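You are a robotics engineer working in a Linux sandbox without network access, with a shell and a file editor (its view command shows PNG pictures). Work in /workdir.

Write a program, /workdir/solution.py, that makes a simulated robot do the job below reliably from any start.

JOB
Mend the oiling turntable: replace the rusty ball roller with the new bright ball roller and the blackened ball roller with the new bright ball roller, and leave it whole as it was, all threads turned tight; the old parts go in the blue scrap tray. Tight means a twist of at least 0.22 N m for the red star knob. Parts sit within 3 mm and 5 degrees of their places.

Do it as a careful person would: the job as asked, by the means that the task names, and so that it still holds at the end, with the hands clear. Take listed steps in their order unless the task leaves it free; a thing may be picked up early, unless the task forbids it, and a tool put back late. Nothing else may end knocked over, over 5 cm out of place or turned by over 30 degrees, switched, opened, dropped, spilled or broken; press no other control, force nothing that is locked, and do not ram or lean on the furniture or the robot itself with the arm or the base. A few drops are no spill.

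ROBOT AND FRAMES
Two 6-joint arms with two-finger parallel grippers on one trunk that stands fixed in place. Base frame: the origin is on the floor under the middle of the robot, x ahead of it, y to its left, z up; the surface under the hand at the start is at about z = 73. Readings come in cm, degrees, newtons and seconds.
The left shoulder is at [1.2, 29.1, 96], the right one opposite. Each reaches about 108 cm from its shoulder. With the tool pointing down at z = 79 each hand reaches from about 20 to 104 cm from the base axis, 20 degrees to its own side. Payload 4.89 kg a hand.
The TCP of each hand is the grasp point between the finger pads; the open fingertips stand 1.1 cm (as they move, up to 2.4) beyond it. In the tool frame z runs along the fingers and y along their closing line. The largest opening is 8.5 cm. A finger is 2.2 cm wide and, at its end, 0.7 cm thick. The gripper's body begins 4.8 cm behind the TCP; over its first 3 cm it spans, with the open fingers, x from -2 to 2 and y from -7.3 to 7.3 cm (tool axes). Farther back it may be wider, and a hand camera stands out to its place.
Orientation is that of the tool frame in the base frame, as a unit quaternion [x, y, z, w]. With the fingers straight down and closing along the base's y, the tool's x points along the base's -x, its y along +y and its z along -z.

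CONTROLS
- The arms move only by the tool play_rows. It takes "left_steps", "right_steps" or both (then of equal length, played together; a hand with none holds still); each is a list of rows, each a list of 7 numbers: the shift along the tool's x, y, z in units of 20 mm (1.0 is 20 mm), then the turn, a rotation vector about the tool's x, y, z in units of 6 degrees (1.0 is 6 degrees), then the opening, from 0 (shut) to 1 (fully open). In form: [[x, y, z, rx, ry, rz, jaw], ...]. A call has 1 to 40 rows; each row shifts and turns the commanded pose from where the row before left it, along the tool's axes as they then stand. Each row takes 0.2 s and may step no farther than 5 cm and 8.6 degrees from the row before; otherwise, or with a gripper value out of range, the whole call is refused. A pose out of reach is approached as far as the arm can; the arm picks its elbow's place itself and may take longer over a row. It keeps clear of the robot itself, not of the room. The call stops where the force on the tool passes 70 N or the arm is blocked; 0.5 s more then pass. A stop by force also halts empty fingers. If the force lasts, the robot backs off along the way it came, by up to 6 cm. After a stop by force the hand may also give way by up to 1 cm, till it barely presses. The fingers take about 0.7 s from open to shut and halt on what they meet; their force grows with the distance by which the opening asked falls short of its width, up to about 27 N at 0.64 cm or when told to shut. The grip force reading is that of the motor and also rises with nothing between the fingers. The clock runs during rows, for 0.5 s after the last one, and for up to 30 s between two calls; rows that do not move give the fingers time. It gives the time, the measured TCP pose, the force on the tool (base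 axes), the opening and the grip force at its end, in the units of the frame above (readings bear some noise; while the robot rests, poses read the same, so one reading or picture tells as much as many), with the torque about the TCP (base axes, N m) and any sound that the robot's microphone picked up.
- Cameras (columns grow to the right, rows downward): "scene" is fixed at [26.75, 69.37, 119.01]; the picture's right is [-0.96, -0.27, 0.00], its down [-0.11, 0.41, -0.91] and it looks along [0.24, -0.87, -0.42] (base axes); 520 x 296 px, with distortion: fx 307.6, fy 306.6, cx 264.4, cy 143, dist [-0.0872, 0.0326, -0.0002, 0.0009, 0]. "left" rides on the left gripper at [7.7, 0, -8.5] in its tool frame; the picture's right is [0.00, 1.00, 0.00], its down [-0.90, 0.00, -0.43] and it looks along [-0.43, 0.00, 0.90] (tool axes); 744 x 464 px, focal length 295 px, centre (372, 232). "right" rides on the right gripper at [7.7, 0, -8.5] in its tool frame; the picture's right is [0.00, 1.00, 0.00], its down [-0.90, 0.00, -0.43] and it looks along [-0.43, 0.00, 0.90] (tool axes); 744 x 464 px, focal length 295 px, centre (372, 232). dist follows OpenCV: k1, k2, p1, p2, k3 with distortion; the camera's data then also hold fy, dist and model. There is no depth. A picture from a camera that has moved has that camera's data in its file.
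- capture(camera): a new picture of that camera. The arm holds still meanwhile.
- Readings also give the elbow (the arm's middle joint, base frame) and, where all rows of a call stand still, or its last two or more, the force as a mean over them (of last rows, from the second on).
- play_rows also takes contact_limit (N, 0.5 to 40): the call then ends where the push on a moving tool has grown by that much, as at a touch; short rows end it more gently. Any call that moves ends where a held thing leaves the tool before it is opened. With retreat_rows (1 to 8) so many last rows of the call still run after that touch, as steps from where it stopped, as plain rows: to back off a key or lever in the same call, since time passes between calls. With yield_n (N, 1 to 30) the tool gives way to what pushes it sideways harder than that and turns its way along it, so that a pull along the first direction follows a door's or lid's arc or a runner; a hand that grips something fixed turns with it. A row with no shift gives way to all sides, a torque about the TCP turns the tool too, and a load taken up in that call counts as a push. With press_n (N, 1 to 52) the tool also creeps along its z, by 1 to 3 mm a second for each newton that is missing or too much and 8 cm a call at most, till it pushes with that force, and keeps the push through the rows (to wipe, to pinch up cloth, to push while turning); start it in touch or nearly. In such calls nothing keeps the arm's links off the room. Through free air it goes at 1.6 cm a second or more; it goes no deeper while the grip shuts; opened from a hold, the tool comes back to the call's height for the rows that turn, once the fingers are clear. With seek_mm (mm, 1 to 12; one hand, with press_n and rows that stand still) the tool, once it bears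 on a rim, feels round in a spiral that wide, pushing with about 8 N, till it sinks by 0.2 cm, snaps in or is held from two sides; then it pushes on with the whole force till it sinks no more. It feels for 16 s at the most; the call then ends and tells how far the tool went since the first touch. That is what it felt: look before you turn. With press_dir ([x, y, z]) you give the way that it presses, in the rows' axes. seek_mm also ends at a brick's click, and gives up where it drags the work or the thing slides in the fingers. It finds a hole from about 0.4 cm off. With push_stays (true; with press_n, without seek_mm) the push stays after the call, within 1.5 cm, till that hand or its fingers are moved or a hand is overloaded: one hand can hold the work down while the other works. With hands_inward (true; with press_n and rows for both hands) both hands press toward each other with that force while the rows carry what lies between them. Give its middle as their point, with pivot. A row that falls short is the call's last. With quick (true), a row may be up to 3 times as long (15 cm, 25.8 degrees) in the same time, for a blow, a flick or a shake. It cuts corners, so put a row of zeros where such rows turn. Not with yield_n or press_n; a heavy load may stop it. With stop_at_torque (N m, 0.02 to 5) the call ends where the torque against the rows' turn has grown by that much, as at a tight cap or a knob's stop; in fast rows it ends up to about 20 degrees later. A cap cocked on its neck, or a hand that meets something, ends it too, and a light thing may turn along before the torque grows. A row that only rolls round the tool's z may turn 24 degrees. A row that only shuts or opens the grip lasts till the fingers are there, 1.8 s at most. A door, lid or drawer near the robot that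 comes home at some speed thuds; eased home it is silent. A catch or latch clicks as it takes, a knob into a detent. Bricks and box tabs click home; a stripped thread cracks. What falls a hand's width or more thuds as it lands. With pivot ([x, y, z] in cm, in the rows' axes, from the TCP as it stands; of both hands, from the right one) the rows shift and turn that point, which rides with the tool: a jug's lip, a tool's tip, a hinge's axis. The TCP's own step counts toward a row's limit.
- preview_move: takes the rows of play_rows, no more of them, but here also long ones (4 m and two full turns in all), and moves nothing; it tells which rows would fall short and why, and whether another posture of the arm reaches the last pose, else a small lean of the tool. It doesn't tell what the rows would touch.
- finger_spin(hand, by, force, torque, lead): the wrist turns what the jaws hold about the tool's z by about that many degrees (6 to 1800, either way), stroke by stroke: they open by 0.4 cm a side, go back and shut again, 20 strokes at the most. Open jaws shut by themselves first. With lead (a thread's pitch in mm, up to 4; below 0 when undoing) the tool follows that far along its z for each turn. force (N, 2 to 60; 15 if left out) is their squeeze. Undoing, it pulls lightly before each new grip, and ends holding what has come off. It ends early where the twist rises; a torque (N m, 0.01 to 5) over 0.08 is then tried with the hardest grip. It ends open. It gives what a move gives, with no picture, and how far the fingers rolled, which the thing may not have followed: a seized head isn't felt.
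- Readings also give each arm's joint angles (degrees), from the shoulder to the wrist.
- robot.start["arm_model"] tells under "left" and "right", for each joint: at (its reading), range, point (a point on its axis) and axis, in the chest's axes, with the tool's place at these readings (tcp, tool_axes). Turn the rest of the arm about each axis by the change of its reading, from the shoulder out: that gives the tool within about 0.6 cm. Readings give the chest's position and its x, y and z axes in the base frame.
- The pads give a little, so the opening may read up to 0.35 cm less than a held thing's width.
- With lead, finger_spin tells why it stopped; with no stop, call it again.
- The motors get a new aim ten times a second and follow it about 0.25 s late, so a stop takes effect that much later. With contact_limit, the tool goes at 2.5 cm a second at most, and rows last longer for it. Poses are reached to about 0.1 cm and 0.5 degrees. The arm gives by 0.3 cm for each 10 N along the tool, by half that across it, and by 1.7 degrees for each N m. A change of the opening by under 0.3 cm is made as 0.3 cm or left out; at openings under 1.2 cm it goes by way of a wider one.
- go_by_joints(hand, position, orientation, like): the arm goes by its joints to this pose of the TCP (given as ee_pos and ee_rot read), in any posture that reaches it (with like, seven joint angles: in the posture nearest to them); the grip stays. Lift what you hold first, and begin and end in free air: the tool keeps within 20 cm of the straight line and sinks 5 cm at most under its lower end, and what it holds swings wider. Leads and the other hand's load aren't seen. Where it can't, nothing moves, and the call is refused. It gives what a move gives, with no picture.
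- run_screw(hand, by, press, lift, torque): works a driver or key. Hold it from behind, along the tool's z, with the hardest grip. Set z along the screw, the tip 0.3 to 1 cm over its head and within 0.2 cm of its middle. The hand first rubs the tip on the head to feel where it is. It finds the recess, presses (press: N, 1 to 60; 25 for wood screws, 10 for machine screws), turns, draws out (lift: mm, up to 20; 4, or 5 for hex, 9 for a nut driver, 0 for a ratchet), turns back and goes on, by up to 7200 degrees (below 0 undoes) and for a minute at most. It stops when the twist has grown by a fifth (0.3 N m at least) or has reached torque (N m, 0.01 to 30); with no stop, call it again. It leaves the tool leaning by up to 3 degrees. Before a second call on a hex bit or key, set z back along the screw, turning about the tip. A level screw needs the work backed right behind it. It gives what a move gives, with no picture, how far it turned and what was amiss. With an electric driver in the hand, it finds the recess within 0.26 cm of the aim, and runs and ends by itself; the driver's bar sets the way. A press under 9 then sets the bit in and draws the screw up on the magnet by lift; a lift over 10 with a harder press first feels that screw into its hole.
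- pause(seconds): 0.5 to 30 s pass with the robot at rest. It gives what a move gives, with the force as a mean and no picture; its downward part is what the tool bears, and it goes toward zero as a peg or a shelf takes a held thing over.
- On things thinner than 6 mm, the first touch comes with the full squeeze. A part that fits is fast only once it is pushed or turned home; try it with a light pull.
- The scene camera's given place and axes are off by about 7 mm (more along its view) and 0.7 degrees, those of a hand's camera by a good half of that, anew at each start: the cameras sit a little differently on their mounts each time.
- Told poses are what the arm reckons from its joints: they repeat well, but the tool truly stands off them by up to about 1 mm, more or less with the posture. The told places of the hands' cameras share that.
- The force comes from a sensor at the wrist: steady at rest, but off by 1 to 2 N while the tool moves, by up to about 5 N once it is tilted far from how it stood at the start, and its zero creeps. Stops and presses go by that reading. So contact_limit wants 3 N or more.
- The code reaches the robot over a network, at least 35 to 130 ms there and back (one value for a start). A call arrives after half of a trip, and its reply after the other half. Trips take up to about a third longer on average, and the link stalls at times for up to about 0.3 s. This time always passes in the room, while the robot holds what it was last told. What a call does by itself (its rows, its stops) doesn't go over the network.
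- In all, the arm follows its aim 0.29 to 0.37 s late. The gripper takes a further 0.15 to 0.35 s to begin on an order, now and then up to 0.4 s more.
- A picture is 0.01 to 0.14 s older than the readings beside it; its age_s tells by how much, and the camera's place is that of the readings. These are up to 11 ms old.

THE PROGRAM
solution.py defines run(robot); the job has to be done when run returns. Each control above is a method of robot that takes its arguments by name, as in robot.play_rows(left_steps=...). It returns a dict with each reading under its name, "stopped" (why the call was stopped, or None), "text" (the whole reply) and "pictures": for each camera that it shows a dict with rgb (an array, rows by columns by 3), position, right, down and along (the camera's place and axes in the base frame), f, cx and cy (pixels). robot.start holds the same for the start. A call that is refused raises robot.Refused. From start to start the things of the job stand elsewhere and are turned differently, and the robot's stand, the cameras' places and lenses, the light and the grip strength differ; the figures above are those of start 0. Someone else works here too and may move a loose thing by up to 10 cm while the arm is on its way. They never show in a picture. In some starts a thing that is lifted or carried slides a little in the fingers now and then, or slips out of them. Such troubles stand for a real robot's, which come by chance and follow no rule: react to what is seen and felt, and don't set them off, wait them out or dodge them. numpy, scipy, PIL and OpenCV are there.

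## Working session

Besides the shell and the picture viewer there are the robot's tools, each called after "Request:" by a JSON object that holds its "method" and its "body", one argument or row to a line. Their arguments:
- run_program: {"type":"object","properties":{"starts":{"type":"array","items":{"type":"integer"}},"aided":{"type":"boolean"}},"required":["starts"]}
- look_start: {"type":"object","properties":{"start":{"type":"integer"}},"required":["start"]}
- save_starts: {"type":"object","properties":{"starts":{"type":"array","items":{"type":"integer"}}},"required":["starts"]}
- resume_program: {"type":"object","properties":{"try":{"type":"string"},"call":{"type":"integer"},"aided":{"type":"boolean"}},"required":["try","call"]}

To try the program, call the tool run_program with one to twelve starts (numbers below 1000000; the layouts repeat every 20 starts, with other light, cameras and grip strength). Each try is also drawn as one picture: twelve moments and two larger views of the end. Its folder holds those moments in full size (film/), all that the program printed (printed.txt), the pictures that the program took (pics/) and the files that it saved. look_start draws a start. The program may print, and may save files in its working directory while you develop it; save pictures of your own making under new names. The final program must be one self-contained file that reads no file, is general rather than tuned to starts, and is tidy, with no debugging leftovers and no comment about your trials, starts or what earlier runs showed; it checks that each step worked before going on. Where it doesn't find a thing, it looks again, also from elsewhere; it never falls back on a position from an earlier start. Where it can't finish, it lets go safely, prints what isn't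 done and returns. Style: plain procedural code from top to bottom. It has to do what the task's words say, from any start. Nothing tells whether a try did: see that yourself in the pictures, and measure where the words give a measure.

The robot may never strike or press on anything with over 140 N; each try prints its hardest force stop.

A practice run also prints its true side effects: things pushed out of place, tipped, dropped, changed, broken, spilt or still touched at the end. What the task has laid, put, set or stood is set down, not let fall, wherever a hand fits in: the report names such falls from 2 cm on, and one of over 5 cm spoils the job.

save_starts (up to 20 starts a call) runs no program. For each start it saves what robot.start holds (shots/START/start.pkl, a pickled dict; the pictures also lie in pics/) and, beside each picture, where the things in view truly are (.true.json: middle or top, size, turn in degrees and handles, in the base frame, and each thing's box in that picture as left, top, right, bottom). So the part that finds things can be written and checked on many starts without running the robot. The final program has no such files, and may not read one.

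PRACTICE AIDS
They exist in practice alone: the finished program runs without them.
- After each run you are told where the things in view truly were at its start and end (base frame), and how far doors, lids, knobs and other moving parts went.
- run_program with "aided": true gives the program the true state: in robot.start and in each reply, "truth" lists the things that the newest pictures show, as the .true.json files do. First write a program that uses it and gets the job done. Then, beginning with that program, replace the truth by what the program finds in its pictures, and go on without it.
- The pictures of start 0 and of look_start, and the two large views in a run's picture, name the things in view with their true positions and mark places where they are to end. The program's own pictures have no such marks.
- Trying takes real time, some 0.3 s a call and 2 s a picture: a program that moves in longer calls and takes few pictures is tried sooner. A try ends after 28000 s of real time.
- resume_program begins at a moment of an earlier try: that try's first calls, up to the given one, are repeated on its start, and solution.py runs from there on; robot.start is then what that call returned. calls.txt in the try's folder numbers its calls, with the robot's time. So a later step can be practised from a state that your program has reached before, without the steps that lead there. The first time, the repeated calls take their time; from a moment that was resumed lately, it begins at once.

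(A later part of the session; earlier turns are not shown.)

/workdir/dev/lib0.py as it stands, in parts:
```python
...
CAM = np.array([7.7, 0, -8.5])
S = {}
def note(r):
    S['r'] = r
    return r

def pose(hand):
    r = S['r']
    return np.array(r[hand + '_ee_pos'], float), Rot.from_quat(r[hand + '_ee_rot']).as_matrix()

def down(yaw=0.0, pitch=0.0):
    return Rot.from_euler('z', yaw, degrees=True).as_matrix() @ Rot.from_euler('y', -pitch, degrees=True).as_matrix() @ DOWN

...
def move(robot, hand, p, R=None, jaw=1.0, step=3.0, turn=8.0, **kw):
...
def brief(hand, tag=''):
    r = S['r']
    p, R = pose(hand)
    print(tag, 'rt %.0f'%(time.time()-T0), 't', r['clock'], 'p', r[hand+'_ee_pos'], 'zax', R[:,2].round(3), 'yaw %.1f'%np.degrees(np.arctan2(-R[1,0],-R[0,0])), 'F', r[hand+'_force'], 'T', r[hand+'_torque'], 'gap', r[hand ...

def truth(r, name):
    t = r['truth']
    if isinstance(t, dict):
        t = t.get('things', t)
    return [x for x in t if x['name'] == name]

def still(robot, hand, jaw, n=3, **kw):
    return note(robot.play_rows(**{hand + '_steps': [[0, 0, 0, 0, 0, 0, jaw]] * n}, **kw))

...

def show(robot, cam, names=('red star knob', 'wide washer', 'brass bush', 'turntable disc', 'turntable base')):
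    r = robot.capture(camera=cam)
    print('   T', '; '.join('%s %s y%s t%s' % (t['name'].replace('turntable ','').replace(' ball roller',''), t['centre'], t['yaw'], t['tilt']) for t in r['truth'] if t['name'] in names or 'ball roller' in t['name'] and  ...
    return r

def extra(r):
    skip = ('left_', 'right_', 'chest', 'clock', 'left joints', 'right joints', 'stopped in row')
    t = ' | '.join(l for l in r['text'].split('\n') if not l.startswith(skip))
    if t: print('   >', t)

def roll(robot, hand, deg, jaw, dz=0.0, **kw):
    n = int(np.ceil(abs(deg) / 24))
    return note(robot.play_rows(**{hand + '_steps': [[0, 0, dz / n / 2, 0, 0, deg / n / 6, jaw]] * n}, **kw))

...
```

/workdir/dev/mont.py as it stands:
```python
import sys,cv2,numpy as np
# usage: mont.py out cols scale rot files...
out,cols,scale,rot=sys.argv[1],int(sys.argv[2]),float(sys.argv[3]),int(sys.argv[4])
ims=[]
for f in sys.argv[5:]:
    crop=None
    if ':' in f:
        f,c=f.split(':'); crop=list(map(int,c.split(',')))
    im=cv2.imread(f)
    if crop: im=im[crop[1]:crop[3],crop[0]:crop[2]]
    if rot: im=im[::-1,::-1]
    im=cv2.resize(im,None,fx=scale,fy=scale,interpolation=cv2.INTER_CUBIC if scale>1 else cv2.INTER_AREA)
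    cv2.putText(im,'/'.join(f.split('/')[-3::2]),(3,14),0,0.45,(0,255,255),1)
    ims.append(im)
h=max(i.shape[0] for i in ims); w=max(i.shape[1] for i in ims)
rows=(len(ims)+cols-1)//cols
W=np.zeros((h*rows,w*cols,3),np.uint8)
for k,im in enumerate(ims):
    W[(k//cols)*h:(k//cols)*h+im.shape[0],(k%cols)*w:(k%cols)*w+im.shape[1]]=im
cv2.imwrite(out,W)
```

View /workdir/dev/a.png

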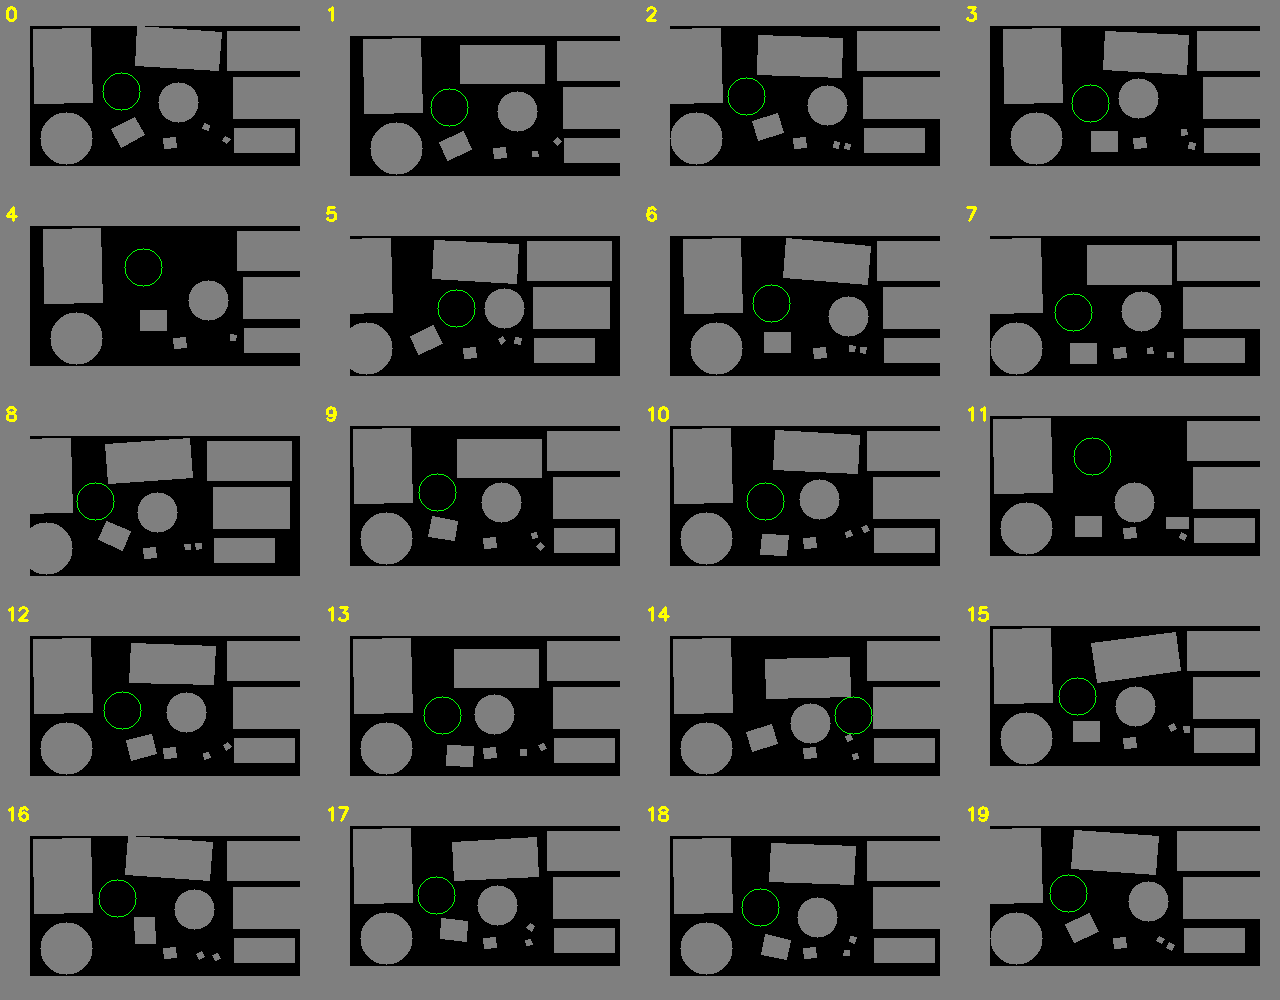

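```bash
cd /workdir; cat >> dev/lib0.py <<'E'

def tip(gap):
    return 1.08 + 5.7 * (np.sqrt(1 - (gap / 11.4 - 0.087) ** 2) - 0.753)

def camview(robot, h, cam, yaw, pitch, jaw=1.0):
    R = down(yaw, pitch)
    move(robot, h, np.array(cam) - R @ CAM, R, jaw, step=5, turn=8.5)
    r = robot.capture(camera=h)
    return r

def yawto(robot, h, yaw, jaw):
    p, R = pose(h)
    y0 = np.degrees(np.arctan2(-R[1,0],-R[0,0]))
    j7 = S['r'][h + '_joint angles'][6]
    d = (yaw - y0 + 180) % 360 - 180
    if abs(j7 + d) > 170: d -= 360 * np.sign(d)
    if abs(d) > 10: roll(robot, h, -d, jaw)
E
cat dev/lib0.py > solution.py; cat >> solution.py <<'E'

def run(robot):
    note(robot.start)
    h = 'left'
    c = np.array(truth(robot.start, 'red star knob')[0]['centre'])
    R = down(0)
    p, Rr = pose('right')
    move(robot, 'right', [45, -68, 112], R, 1.0, step=5)
    for cam in ([52, 25, 116], [48, 0, 116], [44, -25, 116]):
        camview(robot, h, cam, 0, -15)
    for cam in ([40, -32, 102], [40, -15, 102]):
        camview(robot, h, cam, 0, -20)
    move(robot, h, [c[0], c[1], 96], R, 1, step=5)
    for k, yaw in enumerate((90, 0, -90, -180)):
        yawto(robot, h, yaw, 1)
        move(robot, h, [c[0], c[1], 96 if k % 2 == 0 else 88], down(yaw), 1, step=5)
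        robot.capture(camera=h)
        move(robot, h, [c[0], c[1], 88 if k % 2 == 0 else 96], down(yaw), 1, step=5)
        robot.capture(camera=h)
    brief(h, 'views')
    j7 = S['r'][h + '_joint angles'][6]
    roll(robot, h, j7 + 165, 0.6)
    p, R1 = pose(h); y0 = np.degrees(np.arctan2(-R1[1,0],-R1[0,0]))
    move(robot, h, [c[0], c[1], 83.9], down(y0), 0.6, step=5)
    for k in range(6):
        still(robot, h, 0.0, 1)
        r = roll(robot, h, -330, 0.0, dz=-0.125 * 330 / 360); brief(h, 'rolled')
        still(robot, h, 0.6, 1)
        roll(robot, h, 330 if k < 5 else 165, 0.6)
    r = note(robot.finger_spin(hand=h, by=-720, lead=-1.25)); brief(h, 'spin'); extra(r)
    show(robot, h)
    p, R1 = pose(h)
    move(robot, h, p + [0, 0, 3.5], R1, 0); brief(h, 'lifted')
    yawto(robot, h, 0, 0)
    show(robot, h)
    move(robot, h, [50, -27, 89], R, 0)
    move(robot, h, [50, -27, 76.5], R, 0)
    show(robot, h)
    move(robot, h, [50, -27, 75], R, 0, step=0.15, contact_limit=3); brief(h, 'knob down')
    still(robot, h, 0.7, 1)
    move(robot, h, [50, -27, 89], R, 0.6, step=5); show(robot, h)
    # washer
    move(robot, h, [c[0], c[1], 89], R, 0.6, step=5); show(robot, h)
    move(robot, h, [c[0], c[1], 80.7 + tip(3.3)], R, 0.6); show(robot, h)
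    still(robot, h, 0, 1); brief(h, 'washer grip')
    move(robot, h, [c[0], c[1], 89], R, 0); brief(h, 'lifted'); show(robot, h)
    move(robot, h, [58, -27, 89], R, 0)
    move(robot, h, [58, -27, 76.2], R, 0); show(robot, h)
    move(robot, h, [58, -27, 75], R, 0, step=0.15, contact_limit=3); brief(h, 'washer down')
    still(robot, h, 0.6, 1)
    move(robot, h, [58, -27, 89], R, 0.7, step=5); show(robot, h)
    # disc
    move(robot, h, [c[0], c[1], 89], R, 0.7, step=5); show(robot, h)
    move(robot, h, [c[0], c[1], 82], R, 0.7)
    move(robot, h, [c[0], c[1], 79.5], R, 0.7, step=0.15, contact_limit=3); brief(h, 'disc touch')
    p, _ = pose(h)
    move(robot, h, [c[0], c[1], p[2] + 0.35], R, 0.7); show(robot, h)
    still(robot, h, 0, 1); brief(h, 'hub grip')
    p, _ = pose(h)
    move(robot, h, p + [0, 0, 1], R, 0, step=0.3); note(robot.pause(seconds=0.5)); brief(h, 'lift1'); show(robot, h)
    move(robot, h, p + [0, 0, 8], R, 0, step=1, contact_limit=8); brief(h, 'lift8'); show(robot, h); show(robot, 'scene')
    move(robot, h, [59.5, 19.5, p[2] + 8], R, 0, step=2); brief(h, 'carried'); show(robot, h)
    move(robot, h, [59.5, 19.5, p[2] - 2], R, 0, step=2)
    move(robot, h, [59.5, 19.5, p[2] - 5], R, 0, step=0.2, contact_limit=4); brief(h, 'disc down'); show(robot, h)
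    still(robot, h, 0.7, 1)
    move(robot, h, [59.5, 19.5, 89], R, 1, step=5); show(robot, h)
    camview(robot, h, [c[0] + 2, c[1], 97], 0, -25)
    move(robot, h, [c[0], c[1], 89], R, 1, step=5); r = show(robot, h, ('rollers', 'turntable base'))
    brief(h, 'end')
E
```

```text
(no output)
```

Request:
{"method": "run_program", "body": {
  "starts": [0],
  "aided": true
}}

```text
start 0: the program ran to its end; ended at 180 s after 109 calls; force stops 0; side effects: none; picture: runs/006_start0/film.png
truly, at the start (base frame, cm): turntable base middle [53.8, -9.4, 77.6], turned -92.0 degrees; bright ball roller middle [35.0, -33.1, 74.4], turned -126.0 degrees; bright ball roller middle [41.5, -23.1, 74.4], turned 75.0 degrees; turntable disc middle [53.8, -9.4, 80.8], turned -92.0 degrees; brass bush middle [53.8, -9.4, 78.3], turned -92.0 degrees; wide washer middle [53.8, -9.4, 81.1], turned -92.0 degrees; red star knob middle [53.8, -9.4, 82.4], turned -92.0 degrees; turn scrap top [38.9, 15.9, 73.4], turned -61.0 degrees; yellow duster middle [57.0, -46.4, 75.8], its own corners [[54.4, -43.5, 73.9], [57.6, -54.3, 73.7], [56.2, -43.4, 78.1], [58.3, -37.4, 76.5]], 18% lying open; wax brush middle [38.5, -39.5, 78.3], turned -90.0 degrees; finishing box leaflet middle [79.4, -54.5, 86.3], turned -90.0 degrees; red stain bottle middle [38.5, -46.7, 77.0], turned -90.0 degrees; blue scrap tray middle [38.9, 15.9, 74.5], turned -61.0 degrees; pale drawer middle [33.5, -5.0, 77.4], turned -83.0 degrees; finishing box middle [56.0, -55.5, 75.0], turned -90.0 degrees; turntable leaflet middle [80.6, -9.2, 86.3], turned -94.0 degrees
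truly, at the end (base frame, cm): turntable base middle [53.8, -9.4, 77.6], turned -92.0 degrees; bright ball roller middle [35.0, -33.1, 74.4], turned -126.0 degrees; bright ball roller middle [51.5, -15.7, 75.9], turned -92.0 degrees; bright ball roller middle [41.5, -23.1, 74.4], turned 75.0 degrees; bright ball roller middle [59.5, -5.6, 75.9], turned -92.0 degrees; bright ball roller middle [52.0, -2.8, 75.9], turned -92.0 degrees; turntable disc middle [59.5, 19.5, 76.5], turned -92.0 degrees; brass bush middle [59.6, 19.5, 75.6], turned -92.0 degrees; wide washer middle [58.0, -27.1, 73.2], turned -93.0 degrees; red star knob middle [50.0, -27.0, 74.0], turned -59.0 degrees; rusty ball roller middle [47.0, -9.1, 75.9], turned -92.0 degrees; blackened ball roller middle [59.2, -13.6, 75.9], turned -92.0 degrees; turn scrap top [38.9, 15.9, 73.4], turned -61.0 degrees; pale drawer middle [33.5, -5.0, 77.4], turned -83.0 degrees; spare roller holder middle [34.9, -21.0, 73.9], turned -93.0 degrees; turntable leaflet middle [80.6, -9.2, 86.3], turned -94.0 degrees
ub grip rt 355 t 156.9 p [53.8, -9.36, 80.78] zax [-0.002 -0.004 -1.   ] yaw -0.2 F [-0.2, 0.1, -0.4] T [-0.1, 0.01, 0.02] gap 4.41 gf 26.8 J7 35.7 
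lift1 rt 360 t 159.6 p [53.78, -9.4, 81.75] zax [-0.002 -0.004 -1.   ] yaw -0.2 F [-0.4, 0.4, -4.1] T [-0.07, -0.06, 0.01] gap 4.41 gf 27.2 J7 35.8 
   T base [53.8, -9.4, 77.6] y-92.0 t0; disc [53.8, -9.4, 81.8] y-92.0 t0; brass bush [53.8, -9.4, 79.2] y-92.0 t0; wide washer [58.0, -27.1, 73.2] y-93.0 t0; red star knob [50.0, -27.0, 74.0] y-59.0 t0
lift8 rt 368 t 163.2 p [53.77, -9.4, 88.78] zax [ 0.002  0.004 -1.   ] yaw 0.3 F [-0.5, 0.2, -3.7] T [-0.03, -0.06, 0.01] gap 4.41 gf 26.7 J7 36.4 
   T base [53.8, -9.4, 77.6] y-92.0 t0; disc [53.8, -9.4, 88.9] y-92.0 t0; brass bush [53.8, -9.4, 86.3] y-92.0 t0; wide washer [58.0, -27.1, 73.2] y-93.0 t0; red star knob [50.0, -27.0, 74.0] y-59.0 t0
   T base [53.8, -9.4, 77.6] y-92.0 t0; disc [53.8, -9.4, 88.9] y-92.0 t0; brass bush [53.8, -9.4, 86.3] y-92.0 t0; wide washer [58.0, -27.1, 73.2] y-93.0 t0; red star knob [50.0, -27.0, 74.0] y-59.0 t0
carried rt 377 t 167.2 p [59.51, 19.56, 88.78] zax [ 0.002  0.004 -1.   ] yaw 0.3 F [-0.4, -0.1, -3.5] T [0.0, -0.06, 0.02] gap 4.41 gf 26.7 J7 9.8 
   T base [53.8, -9.4, 77.6] y-92.0 t0; disc [59.5, 19.5, 88.9] y-92.0 t0; brass bush [59.5, 19.5, 86.2] y-92.0 t0; wide washer [58.0, -27.1, 73.2] y-93.0 t0; red star knob [50.0, -27.0, 74.0] y-59.0 t0
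disc down rt 388 t 172.9 p [59.49, 19.52, 76.45] zax [-0.006 -0.004 -1.   ] yaw -0.1 F [-0.7, 0.1, -2.0] T [0.0, -0.1, 0.04] gap 4.41 gf 27.3 J7 9.3 stopped in row 15 (left hand): the force on the tool changed by as much as was asked; the 
   T base [53.8, -9.4, 77.6] y-92.0 t0; disc [59.5, 19.5, 76.5] y-92.0 t0; brass bush [59.6, 19.5, 75.6] y-92.0 t0; wide washer [58.0, -27.1, 73.2] y-93.0 t0; red star knob [50.0, -27.0, 74.0] y-59.0 t0
   T base [53.8, -9.4, 77.6] y-92.0 t0; disc [59.5, 19.5, 76.5] y-92.0 t0; brass bush [59.6, 19.5, 75.6] y-92.0 t0; wide washer [58.0, -27.1, 73.2] y-93.0 t0; red star knob [50.0, -27.0, 74.0] y-59.0 t0
   T base [53.8, -9.4, 77.6] y-92.0 t0; bright [35.0, -33.1, 74.4] y-126.0 t0; bright [51.5, -15.7, 75.9] y-92.0 t0; bright [41.5, -23.1, 74.4] y75.0 t0; bright [59.5, -5.6, 75.9] y-92.0 t0; bright [52.0, -2.8, 75.9] y-92.0 t0; rusty [47.0, -9.1, 75.9] y-92.0 t0; blackened [59.2, -13.6, 75.9] y-92.0 t0
end rt 400 t 179.7 p [53.8, -9.39, 89.08] zax [-0.004 -0.004 -1.   ] yaw 0.2 F [-0.1, 0.2, -0.3] T [-0.07, 0.0, 0.03] gap 8.52 gf 0.1 J7 36.2
```

```bash
cd /workdir; D=$(ls -d runs/* | tail -1); head -c 5500 $D/printed.txt | cut -c1-260; ls $D/pics | grep png | tr '\n' ' '; tail -3 $D/calls.txt
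```

```text
views rt 55 t 28.6 p [53.81, -9.32, 96.01] zax [-0.004 -0.004 -1.   ] yaw 180.0 F [-0.5, 0.1, -0.2] T [-0.02, -0.07, 0.0] gap 8.52 gf 0.1 J7 -144.1 
rolled rt 79 t 37.5 p [53.89, -9.39, 84.0] zax [ 0.002 -0.001 -1.   ] yaw 129.1 F [0.4, 0.9, 0.4] T [-0.07, 0.01, -0.02] gap 3.81 gf 26.3 J7 165.1 
rolled rt 109 t 48.3 p [53.87, -9.36, 84.13] zax [ 0.001  0.002 -1.   ] yaw 128.6 F [-1.1, 3.8, 0.2] T [-0.05, -0.07, -0.03] gap 3.87 gf 26.9 J7 164.7 
rolled rt 135 t 59.0 p [53.91, -9.4, 84.28] zax [ 0.    -0.004 -1.   ] yaw 128.9 F [0.6, 0.4, -0.1] T [0.01, -0.02, -0.04] gap 3.96 gf 26.8 J7 164.9 
rolled rt 162 t 69.7 p [53.87, -9.36, 84.41] zax [ 0.001  0.002 -1.   ] yaw 128.7 F [-1.2, 3.8, 0.0] T [-0.06, -0.06, -0.03] gap 3.99 gf 26.5 J7 164.8 
rolled rt 189 t 80.3 p [53.86, -9.41, 84.55] zax [ 0.002 -0.001 -1.   ] yaw 128.8 F [0.5, 0.9, -0.4] T [-0.07, -0.07, -0.03] gap 3.96 gf 26.4 J7 164.9 
rolled rt 214 t 91.2 p [53.84, -9.38, 84.7] zax [ 0.003  0.001 -1.   ] yaw 128.8 F [0.0, 0.3, -0.5] T [0.0, -0.06, -0.04] gap 3.93 gf 26.9 J7 164.9 
spin rt 277 t 118.9 p [53.87, -9.31, 85.34] zax [ 0.007  0.003 -1.   ] yaw 113.9 F [-0.2, 0.2, -0.7] T [-0.04, -0.04, 0.0] gap 3.96 gf 26.1 J7 150.0 it has come off its thread and is still held
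   > fingers rolled: -330.0 | strokes: 3 | stopped: it has come off its thread and is still held
   T base [53.8, -9.4, 77.6] y-92.0 t0; disc [53.8, -9.4, 80.8] y-92.0 t0; brass bush [53.8, -9.4, 78.3] y-92.0 t0; wide washer [53.8, -9.4, 81.1] y-92.0 t0; red star knob [53.9, -9.4, 83.6] y55.0 t0
lifted rt 280 t 120.2 p [53.84, -9.31, 88.84] zax [ 0.007  0.003 -1.   ] yaw 113.9 F [-0.7, 0.2, -1.2] T [-0.03, -0.11, 0.0] gap 3.96 gf 26.7 J7 150.0 
   T base [53.8, -9.4, 77.6] y-92.0 t0; disc [53.8, -9.4, 80.8] y-92.0 t0; brass bush [53.8, -9.4, 78.3] y-92.0 t0; wide washer [53.8, -9.4, 81.1] y-92.0 t0; red star knob [53.8, -9.3, 87.1] y-58.0 t1
   T base [53.8, -9.4, 77.6] y-92.0 t0; disc [53.8, -9.4, 80.8] y-92.0 t0; brass bush [53.8, -9.4, 78.3] y-92.0 t0; wide washer [53.8, -9.4, 81.1] y-92.0 t0; red star knob [50.0, -27.0, 74.8] y-59.0 t0
knob down rt 296 t 128.3 p [50.04, -27.05, 75.76] zax [ 0.002 -0.002 -1.   ] yaw -0.1 F [-0.7, -0.2, 1.1] T [0.02, -0.09, 0.03] gap 3.96 gf 26.2 J7 47.9 stopped in row 8 (left hand): the force on the tool changed by as much as was asked; the c
   T base [53.8, -9.4, 77.6] y-92.0 t0; disc [53.8, -9.4, 80.8] y-92.0 t0; brass bush [53.8, -9.4, 78.3] y-92.0 t0; wide washer [53.8, -9.4, 81.1] y-92.0 t0; red star knob [50.0, -27.0, 74.0] y-59.0 t0
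   T base [53.8, -9.4, 77.6] y-92.0 t0; disc [53.8, -9.4, 80.8] y-92.0 t0; brass bush [53.8, -9.4, 78.3] y-92.0 t0; wide washer [53.8, -9.4, 81.1] y-92.0 t0; red star knob [50.0, -27.0, 74.0] y-59.0 t0
   T base [53.8, -9.4, 77.6] y-92.0 t0; disc [53.8, -9.4, 80.8] y-92.0 t0; brass bush [53.8, -9.4, 78.3] y-92.0 t0; wide washer [53.8, -9.4, 81.1] y-92.0 t0; red star knob [50.0, -27.0, 74.0] y-59.0 t0
washer grip rt 313 t 136.4 p [53.86, -9.37, 83.09] zax [ 0.002  0.004 -1.   ] yaw 0.3 F [-0.5, 0.2, 0.4] T [-0.06, -0.08, 0.01] gap 3.39 gf 26.8 J7 36.4 
lifted rt 316 t 137.6 p [53.76, -9.38, 88.96] zax [-0.004 -0.002 -1.   ] yaw -0.2 F [-0.6, 0.1, -0.6] T [-0.02, -0.08, 0.01] gap 3.39 gf 27.2 J7 35.8 
   T base [53.8, -9.4, 77.6] y-92.0 t0; disc [53.8, -9.4, 80.8] y-92.0 t0; brass bush [53.8, -9.4, 78.3] y-92.0 t0; wide washer [53.8, -9.4, 87.0] y-93.0 t0; red star knob [50.0, -27.0, 74.0] y-59.0 t0
   T base [53.8, -9.4, 77.6] y-92.0 t0; disc [53.8, -9.4, 80.8] y-92.0 t0; brass bush [53.8, -9.4, 78.3] y-92.0 t0; wide washer [58.0, -27.0, 74.3] y-92.0 t0; red star knob [50.0, -27.0, 74.0] y-59.0 t0
washer down rt 333 t 144.2 p [58.0, -27.09, 75.33] zax [ 0.  0. -1.] yaw -0.3 F [-0.2, 0.2, 0.8] T [-0.04, -0.01, 0.01] gap 3.39 gf 26.9 J7 43.8 stopped in row 9 (left hand): the force on the tool changed by as much as was asked; the c
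   T base [53.8, -9.4, 77.6] y-92.0 t0; disc [53.8, -9.4, 80.8] y-92.0 t0; brass bush [53.8, -9.4, 78.3] y-92.0 t0; wide washer [58.0, -27.1, 73.2] y-93.0 t0; red star knob [50.0, -27.0, 74.0] y-59.0 t0
   T base [53.8, -9.4, 77.6] y-92.0 t0; disc [53.8, -9.4, 80.8] y-92.0 t0; brass bush [53.8, -9.4, 78.3] y-92.0 t0; wide washer [58.0, -27.1, 73.2] y-93.0 t0; red star knob [50.0, -27.0, 74.0] y-59.0 t0
disc touch rt 347 t 153.5 p [53.84, -9.41, 80.45] zax [ 0.002  0.004 -1.   ] yaw 0.1 F [-0.6, 0.6, 1.0] T [-0.06, -0.04, 0.0] gap 6.0 gf 0.1 J7 36.3 stopped in row 14 (left hand): the force on the tool changed by as much as was asked; the 
   T base [53.8, -9.4, 77.6] y-92.0 t0; disc [53.8, -9.4, 80.8] y-92.0 t0; brass bush [53.8, -9.4, 78.3] y-92.0 t0; wide washer [58.0, -27.1, 73.2] y-93.0 t0; red star knob [50.0, -27.0, 74.0] y-59.0 t0
hub grip rt 355 t 156.9 p [53.8, -9.36, 80.78] zax [-0.002 -0.004 -1.   ] yaw -0.2 F [-0.2, 0.1, -0.4] T [-0.1, 0.01, 0.02] gap 4.41 gf 26.8 J7 35.7 
lift1 rt 360 t 159.6 p [53.78, -9.4, 81.75] zax [-0.002 -0.004 -1.   ] yaw -0.2 F [-0.4, 0.4, -4.1] T [-0.07, -0.06, 0.01] gap 4.41 gf 27.2 J7 35.8 
   T base [53.8, -9.4, 77.6] y-92.0 t0; disc [53.8, -9.4, 81.8] y-92.0 t0; brass bush [53.8, -9.4, 79.2] y-92.0 t0; wide washer [58.0, -27.1, 73.2] y-93.0 t0; red star knob [50.0, -27.0, 74.0] y-59.0 t0
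lift8 rt 368 t 163.2 p [53.77, -9.4, 88.78] zax [ 0.002  0.004 -1.   ] yaw 0.3 F [-0.5, 0.2, -3.7] T [-0.03, -0.06, 0.01] gap 4.41 gf 26.7 J7 36.4 
   T base [53.8, -9.4, 77.6] y-92.0 t0; disc [53.8, -9.4, 88.9] y-92.0 t0; brass bush [53.8, -9.4, 86.3] y-
000_left.png 000_right.png 000_scene.png 003_left.png 006_left.png 008_left.png 010_left.png 013_left.png 017_left.png 020_left.png 023_left.png 025_left.png 029_left.png 031_left.png 034_left.png 037_left.png 077_left.png 080_left.png 084_left.png 088_left.png 091_left.png 093_left.png 096_left.png 100_left.png 104_left.png 106_left.png 111_left.png 116_left.png 118_left.png 119_scene.png 121_left.png 125_left.png 128_left.png 130_left.png 132_left.png 107 178.1 s capture
108 179.7 s play_rows
109 179.8 s capture
```

```bash
cd /workdir; P=runs/006_start0/pics; python3 dev/mont.py dev/a.png 3 1.5 0 $P/080_left.png:200,120,544,400 $P/096_left.png:200,120,544,400 $P/093_left.png:200,120,544,400 $P/104_left.png:200,120,544,400 $P/106_left.png:200,120,544,400 $P/118_left.png:200,120,544,400  $P/125_left.png:200,120,544,400 $P/130_left.png:200,100,544,380 $P/132_left.png:200,50,544,330
```

```text
(no output)
```

View /workdir/dev/a.png

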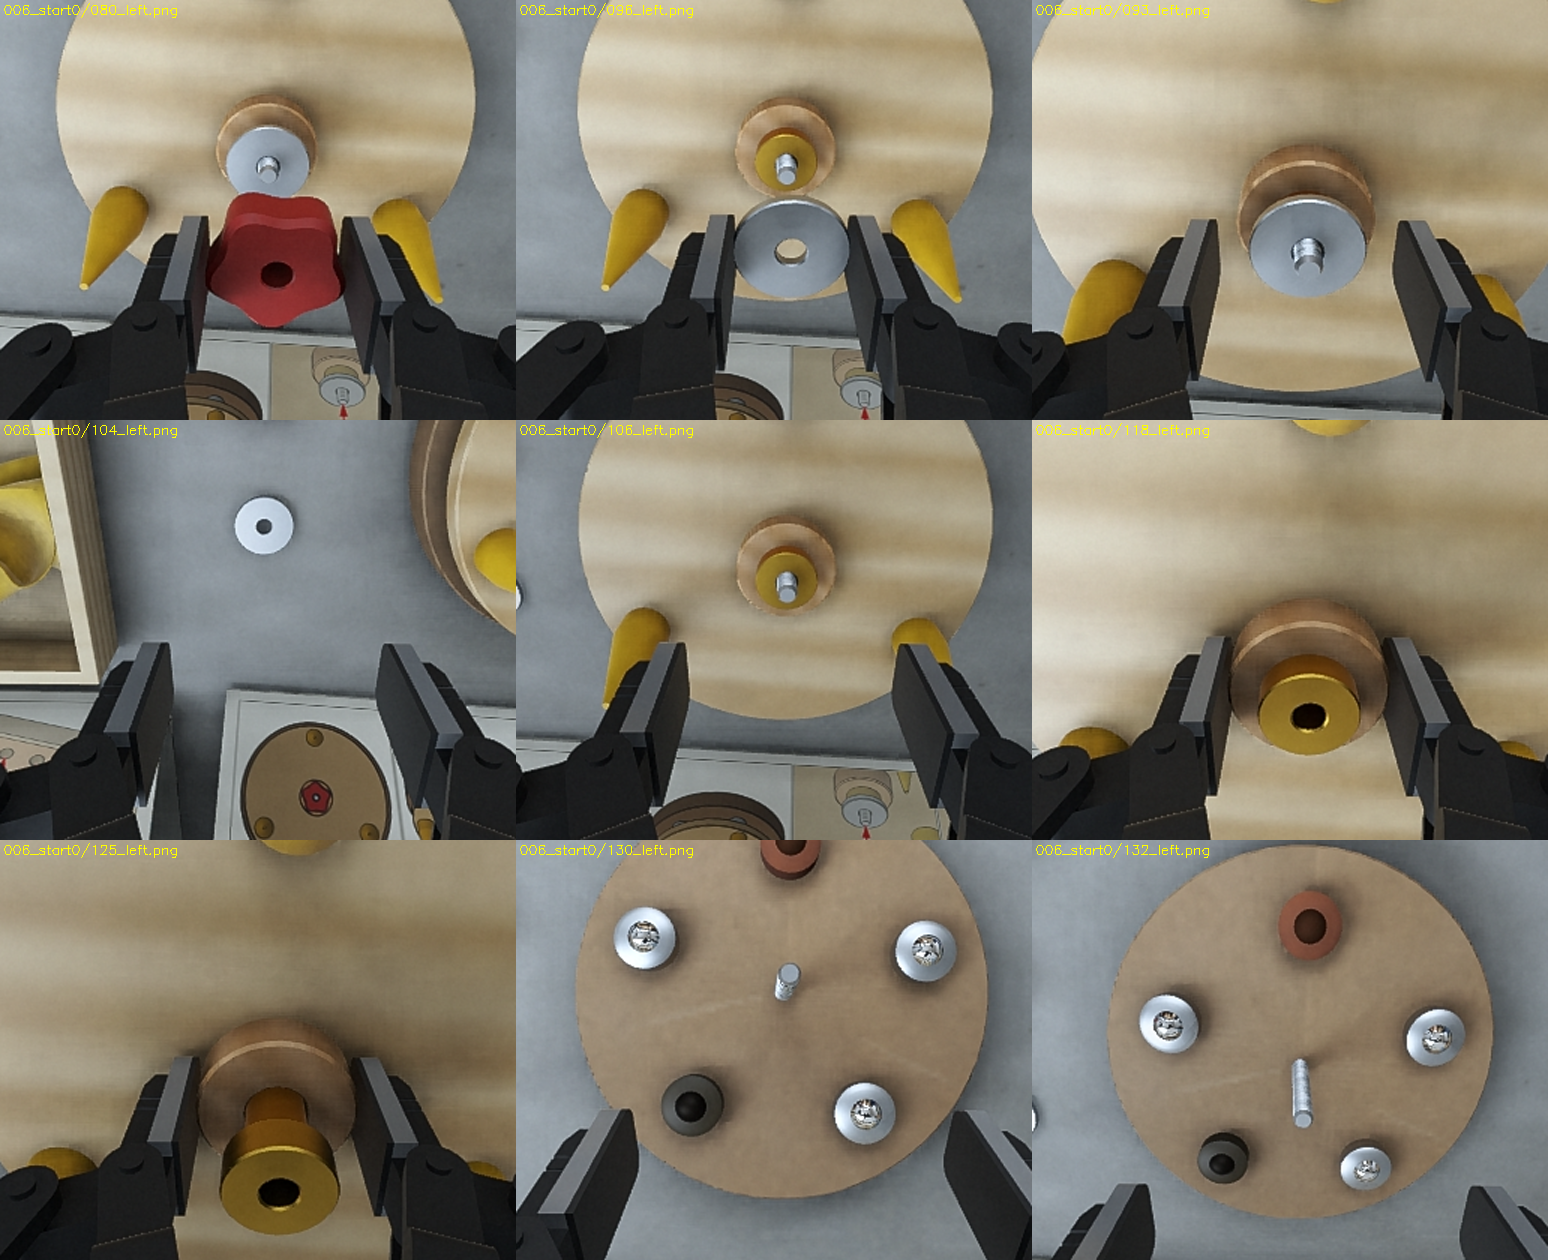

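```bash
cd /workdir; python3 - <<'E'
s=open('dev/lib0.py').read()
s=s.replace("names=('red star knob', 'wide washer', 'brass bush', 'turntable disc', 'turntable base')","names=()")
s=s.replace("    print('   T',","    if names: print('   T',")
s=s.replace("'zax', R[:,2].round(3), ","").replace("(r['stopped'] or '')[:90]","(r['stopped'] or '')[:160].replace('the force on the tool changed by as much as was asked; the commanded pose now lies on the row','').replace(' (left hand)','')")
open('dev/lib0.py','w').write(s)
E
cat dev/lib0.py > solution.py; cat >> solution.py <<'E'

def run(robot):
    note(robot.start)
    h = 'left'
    c = np.array([53.8, -9.4])
    R = down(0)
    camview(robot, h, [36, -12, 84], -90, 35)
    move(robot, h, [45, -9, 92], R, 1, step=5)
    zg = 75.85 + tip(2.8)
    for name, old, new, bin_ in (('rusty ball roller', (47.0, -9.1), (41.5, -23.1), (37.7, 18.1)), ('blackened ball roller', (59.2, -13.6), (35.0, -33.1), (40.1, 13.7))):
        yaw = 0 if name[0] == 'r' else -38
        R = down(yaw)
        move(robot, h, [*old, 85], R, 0.55, step=5); show(robot, h)
        move(robot, h, [*old, zg], R, 0.55); show(robot, h)
        still(robot, h, 0, 1); brief(h, 'grip old')
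        move(robot, h, [*old, zg + 2], R, 0, step=0.3, contact_limit=10); brief(h, 'pull'); show(robot, h, (name,))
        move(robot, h, [*old, 88], R, 0); show(robot, h)
        move(robot, h, [*bin_, 88], down(0), 0); show(robot, h)
        move(robot, h, [*bin_, 77.8], down(0), 0)
        move(robot, h, [*bin_, 76.0], down(0), 0, step=0.2, contact_limit=3); brief(h, 'in tray')
        still(robot, h, 0.5, 1)
        move(robot, h, [*bin_, 90], down(0), 0.55, step=5); show(robot, h, (name,))
        Rn = down(-90)
        move(robot, h, [*new, 90], Rn, 0.55, step=5); show(robot, h)
        move(robot, h, [*new, 82], Rn, 0.55, step=5); show(robot, h)
        move(robot, h, [*new, zg - 1.5], Rn, 0.55); show(robot, h)
        still(robot, h, 0, 1); brief(h, 'grip new')
        move(robot, h, [*new, 88], Rn, 0); show(robot, h)
        off = np.array([0.0, 0]) if name[0] == 'r' else np.array([0.12, 0.0])
        q = np.array(old) + off
        move(robot, h, [*q, 88], R, 0)
        move(robot, h, [*q, zg + 4], R, 0); show(robot, h)
        move(robot, h, [*q, zg + 1.6], R, 0); show(robot, h)
        move(robot, h, [*q, zg - 0.5], R, 0, step=0.15, contact_limit=4); brief(h, 'insert')
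        if pose(h)[0][2] > zg + 0.3:
            r = still(robot, h, 0, 3, press_n=8, seek_mm=4); brief(h, 'seek'); extra(r)
        show(robot, h, ('rollers', 'turntable base'))
        still(robot, h, 0.55, 1)
        move(robot, h, [*old, 88], R, 0.55, step=5); show(robot, h, ('rollers', 'turntable base'))
    R = down(0)
    d = np.array([59.5, 19.5])
    move(robot, h, [*d, 89], R, 0.7, step=5); show(robot, h)
    move(robot, h, [*d, 76.45], R, 0.7); still(robot, h, 0, 1); brief(h, 'hub')
    move(robot, h, [*d, 88.5], R, 0, step=2); show(robot, h, ('brass bush', 'turntable disc'))
    move(robot, h, [*c, 88.5], R, 0, step=2); show(robot, h, ('brass bush', 'turntable disc'))
    for z in (86.7, 85.8):
        move(robot, h, [*c, z], R, 0, step=0.2, contact_limit=4); brief(h, 'lower'); show(robot, h, ('brass bush', 'turntable disc'))
    move(robot, h, [*c, 80], R, 0, step=0.3, contact_limit=4); brief(h, 'disc home'); show(robot, h, ('brass bush', 'turntable disc'))
    still(robot, h, 0.7, 1)
    move(robot, h, [*c, 89], R, 0.55, step=5); show(robot, h, ('brass bush', 'turntable disc', 'turntable base'))
    w = np.array([58.0, -27.1])
    move(robot, h, [*w, 89], R, 0.55, step=5)
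    move(robot, h, [*w, 76], R, 0.55, step=5)
    move(robot, h, [*w, 74.5], R, 0.55, step=0.15, contact_limit=3); brief(h, 'table')
    p, _ = pose(h)
    move(robot, h, [*w, p[2] + tip(3.4) - tip(4.7) + 0.06], R, 0.55); still(robot, h, 0, 1); brief(h, 'washer')
    move(robot, h, [*w, 88], R, 0); show(robot, h, ('wide washer',))
    move(robot, h, [*c, 88], R, 0); show(robot, h, ('wide washer',))
    move(robot, h, [*c, 85], R, 0); show(robot, h, ('wide washer',))
    move(robot, h, [*c, 82.8], R, 0, step=0.15, contact_limit=3); brief(h, 'washer on')
    if pose(h)[0][2] > 83.8:
        r = still(robot, h, 0, 3, press_n=6, seek_mm=4); brief(h, 'seek'); extra(r)
    show(robot, h, ('wide washer',))
    still(robot, h, 0.6, 1)
    move(robot, h, [*c, 89], R, 0.6, step=5); show(robot, h, ('wide washer', 'turntable base'))
    k = np.array([50, -27.0])
    move(robot, h, [*k, 89], R, 0.6, step=5); show(robot, h)
    move(robot, h, [*k, 75.75], R, 0.6, step=5); still(robot, h, 0, 1); brief(h, 'knob')
    move(robot, h, [*k, 88], R, 0); show(robot, h, ('red star knob',))
    move(robot, h, [*c, 88], R, 0)
    yawto(robot, h, 120, 0); R = down(120)
    move(robot, h, [*c, 85.4], R, 0); show(robot, h, ('red star knob',))
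    move(robot, h, [*c, 84], R, 0, step=0.1, contact_limit=3); brief(h, 'knob on'); show(robot, h, ('red star knob',))
    r = roll(robot, h, 300, 0, press_n=4); brief(h, 'turned'); extra(r); show(robot, h, ('red star knob',))
    p, R = pose(h)
    move(robot, h, p + [0, 0, 0.4], R, 0, step=0.05, contact_limit=3); brief(h, 'pull'); show(robot, h, ('red star knob',))
E
```

```text
(no output)
```

Request:
{"method": "resume_program", "body": {
  "try": "006_start0",
  "call": 108,
  "aided": true
}}

```text
start 0: the program ran to its end; ended at 341 s after 124 calls; force stops 0; side effects: turn nut is still touched; picture: runs/007_start0/film.png
truly, at the start (base frame, cm): turntable base middle [53.8, -9.4, 77.6], turned -92.0 degrees; bright ball roller middle [35.0, -33.1, 74.4], turned -126.0 degrees; bright ball roller middle [41.5, -23.1, 74.4], turned 75.0 degrees; turntable disc middle [53.8, -9.4, 80.8], turned -92.0 degrees; brass bush middle [53.8, -9.4, 78.3], turned -92.0 degrees; wide washer middle [53.8, -9.4, 81.1], turned -92.0 degrees; red star knob middle [53.8, -9.4, 82.4], turned -92.0 degrees; turn scrap top [38.9, 15.9, 73.4], turned -61.0 degrees; yellow duster middle [57.0, -46.4, 75.8], its own corners [[54.4, -43.5, 73.9], [57.6, -54.3, 73.7], [56.2, -43.4, 78.1], [58.3, -37.4, 76.5]], 18% lying open; wax brush middle [38.5, -39.5, 78.3], turned -90.0 degrees; finishing box leaflet middle [79.4, -54.5, 86.3], turned -90.0 degrees; red stain bottle middle [38.5, -46.7, 77.0], turned -90.0 degrees; blue scrap tray middle [38.9, 15.9, 74.5], turned -61.0 degrees; pale drawer middle [33.5, -5.0, 77.4], turned -83.0 degrees; finishing box middle [56.0, -55.5, 75.0], turned -90.0 degrees; turntable leaflet middle [80.6,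 -9.2, 86.3], turned -94.0 degrees
truly, at the end (base frame, cm): turntable base middle [53.4, -9.3, 77.6], turned -93.0 degrees; bright ball roller middle [51.0, -15.6, 75.9], turned -93.0 degrees; bright ball roller middle [39.8, -31.4, 74.4], turned 79.0 degrees; turntable disc middle [53.2, -9.2, 80.8], turned -93.0 degrees; brass bush middle [56.6, -11.0, 80.3], turned -122.0 degrees; wide washer middle [53.4, -9.3, 81.4], turned -95.0 degrees; red star knob middle [53.8, -9.4, 83.4], turned 121.0 degrees; rusty ball roller middle [37.8, 18.1, 74.8], turned -92.0 degrees; blackened ball roller middle [40.1, 13.7, 74.8], turned -54.0 degrees; turn scrap top [38.9, 15.9, 73.4], turned -61.0 degrees; pale drawer middle [33.5, -5.0, 77.4], turned -83.0 degrees; spare roller holder middle [34.9, -21.0, 73.9], turned -93.0 degrees; turntable leaflet middle [80.6, -9.2, 86.3], turned -94.0 degrees; blue scrap tray middle [38.9, 15.9, 74.5], turned -61.0 degrees; wax brush middle [38.5, -39.5, 78.3], turned -90.0 degrees; orange wax stick middle [38.5, -68.3, 76.8], turned -90.0 degrees
   T disc [53.9, -9.4, 86.8] y-93.0 t0; brass bush [53.9, -9.4, 84.8] y-92.0 t3
lower rt 570 t 289.1 p [53.75, -9.44, 85.8] yaw 0.1 F [-0.6, 0.7, -2.3] T [-0.09, -0.09, 0.02] gap 4.41 gf 26.9 J7 36.2 
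   T disc [53.8, -9.5, 85.8] y-92.0 t0; brass bush [53.9, -9.4, 84.8] y-92.0 t3
disc home rt 579 t 291.5 p [53.77, -9.44, 83.91] yaw 0.1 F [-0.6, 0.0, -3.9] T [-0.03, -0.08, 0.01] gap 4.41 gf 27.2 J7 36.3 stopped in row 9: 's line, as far along as the tool got
   T disc [53.8, -9.5, 84.0] y-92.0 t0; brass bush [54.3, -9.7, 84.7] y-93.0 t16
   T base [53.4, -9.3, 77.6] y-93.0 t0; disc [53.2, -9.2, 80.8] y-93.0 t0; brass bush [56.6, -11.0, 80.3] y-122.0 t103
table rt 595 t 300.1 p [58.1, -27.09, 75.18] yaw 0.1 F [-0.4, -0.1, 0.5] T [0.01, -0.05, 0.05] gap 4.65 gf 0.1 J7 44.2 stopped in row 9: 's line, as far along as the tool got
washer rt 601 t 303.4 p [58.0, -27.13, 75.41] yaw -0.5 F [-0.7, 0.1, 0.2] T [-0.02, -0.1, 0.03] gap 3.39 gf 26.7 J7 43.7 
   T wide washer [57.9, -27.1, 85.9] y-93.0 t1
   T wide washer [53.8, -9.4, 85.8] y-93.0 t0
   T wide washer [53.8, -9.4, 82.9] y-93.0 t0
washer on rt 619 t 310.5 p [53.78, -9.39, 84.56] yaw 0.1 F [-0.1, 0.1, 0.4] T [-0.05, -0.05, 0.02] gap 3.39 gf 27.1 J7 36.1 stopped in row 5: 's line, as far along as the tool got
seek rt 640 t 317.8 p [53.45, -9.35, 83.58] yaw -0.0 F [0.1, 0.6, 0.9] T [-0.07, -0.05, 0.03] gap 3.39 gf 26.6 J7 36.4 stopped in row 3: it sank and bears again, or is held from two sides; the commanded pose is now the measured one
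   > the left tool went since the first touch: [-0.34, 0.05, -0.98]
   T wide washer [53.4, -9.3, 81.4] y-95.0 t17
   T base [53.4, -9.3, 77.6] y-93.0 t0; wide washer [53.4, -9.3, 81.4] y-96.0 t16
knob rt 654 t 325.7 p [50.04, -27.08, 75.81] yaw 0.0 F [-0.3, 0.2, 0.5] T [-0.08, -0.05, 0.05] gap 3.96 gf 26.9 J7 48.1 
   T red star knob [49.9, -27.1, 86.3] y-59.0 t1
   T red star knob [53.8, -9.5, 83.7] y61.0 t0
knob on rt 673 t 334.7 p [53.81, -9.39, 84.98] yaw 120.3 F [-0.3, -0.3, 0.5] T [0.02, -0.05, 0.01] gap 3.96 gf 27.1 J7 156.3 stopped in row 7: 's line, as far along as the tool got
   T red star knob [53.8, -9.5, 83.2] y61.0 t0
turned rt 688 t 338.6 p [53.8, -9.44, 84.98] yaw -179.9 F [-0.2, -0.4, 4.4] T [-0.07, -0.01, 0.04] gap 3.96 gf 26.2 J7 -143.8 
   T red star knob [53.8, -9.5, 83.2] y121.0 t0
pull rt 694 t 341.2 p [53.77, -9.41, 85.18] yaw 179.9 F [-0.4, 0.5, -1.1] T [-0.09, -0.04, 0.01] gap 3.96 gf 27.2 J7 -144.0 
   T red star knob [53.8, -9.4, 83.4] y121.0 t0
```

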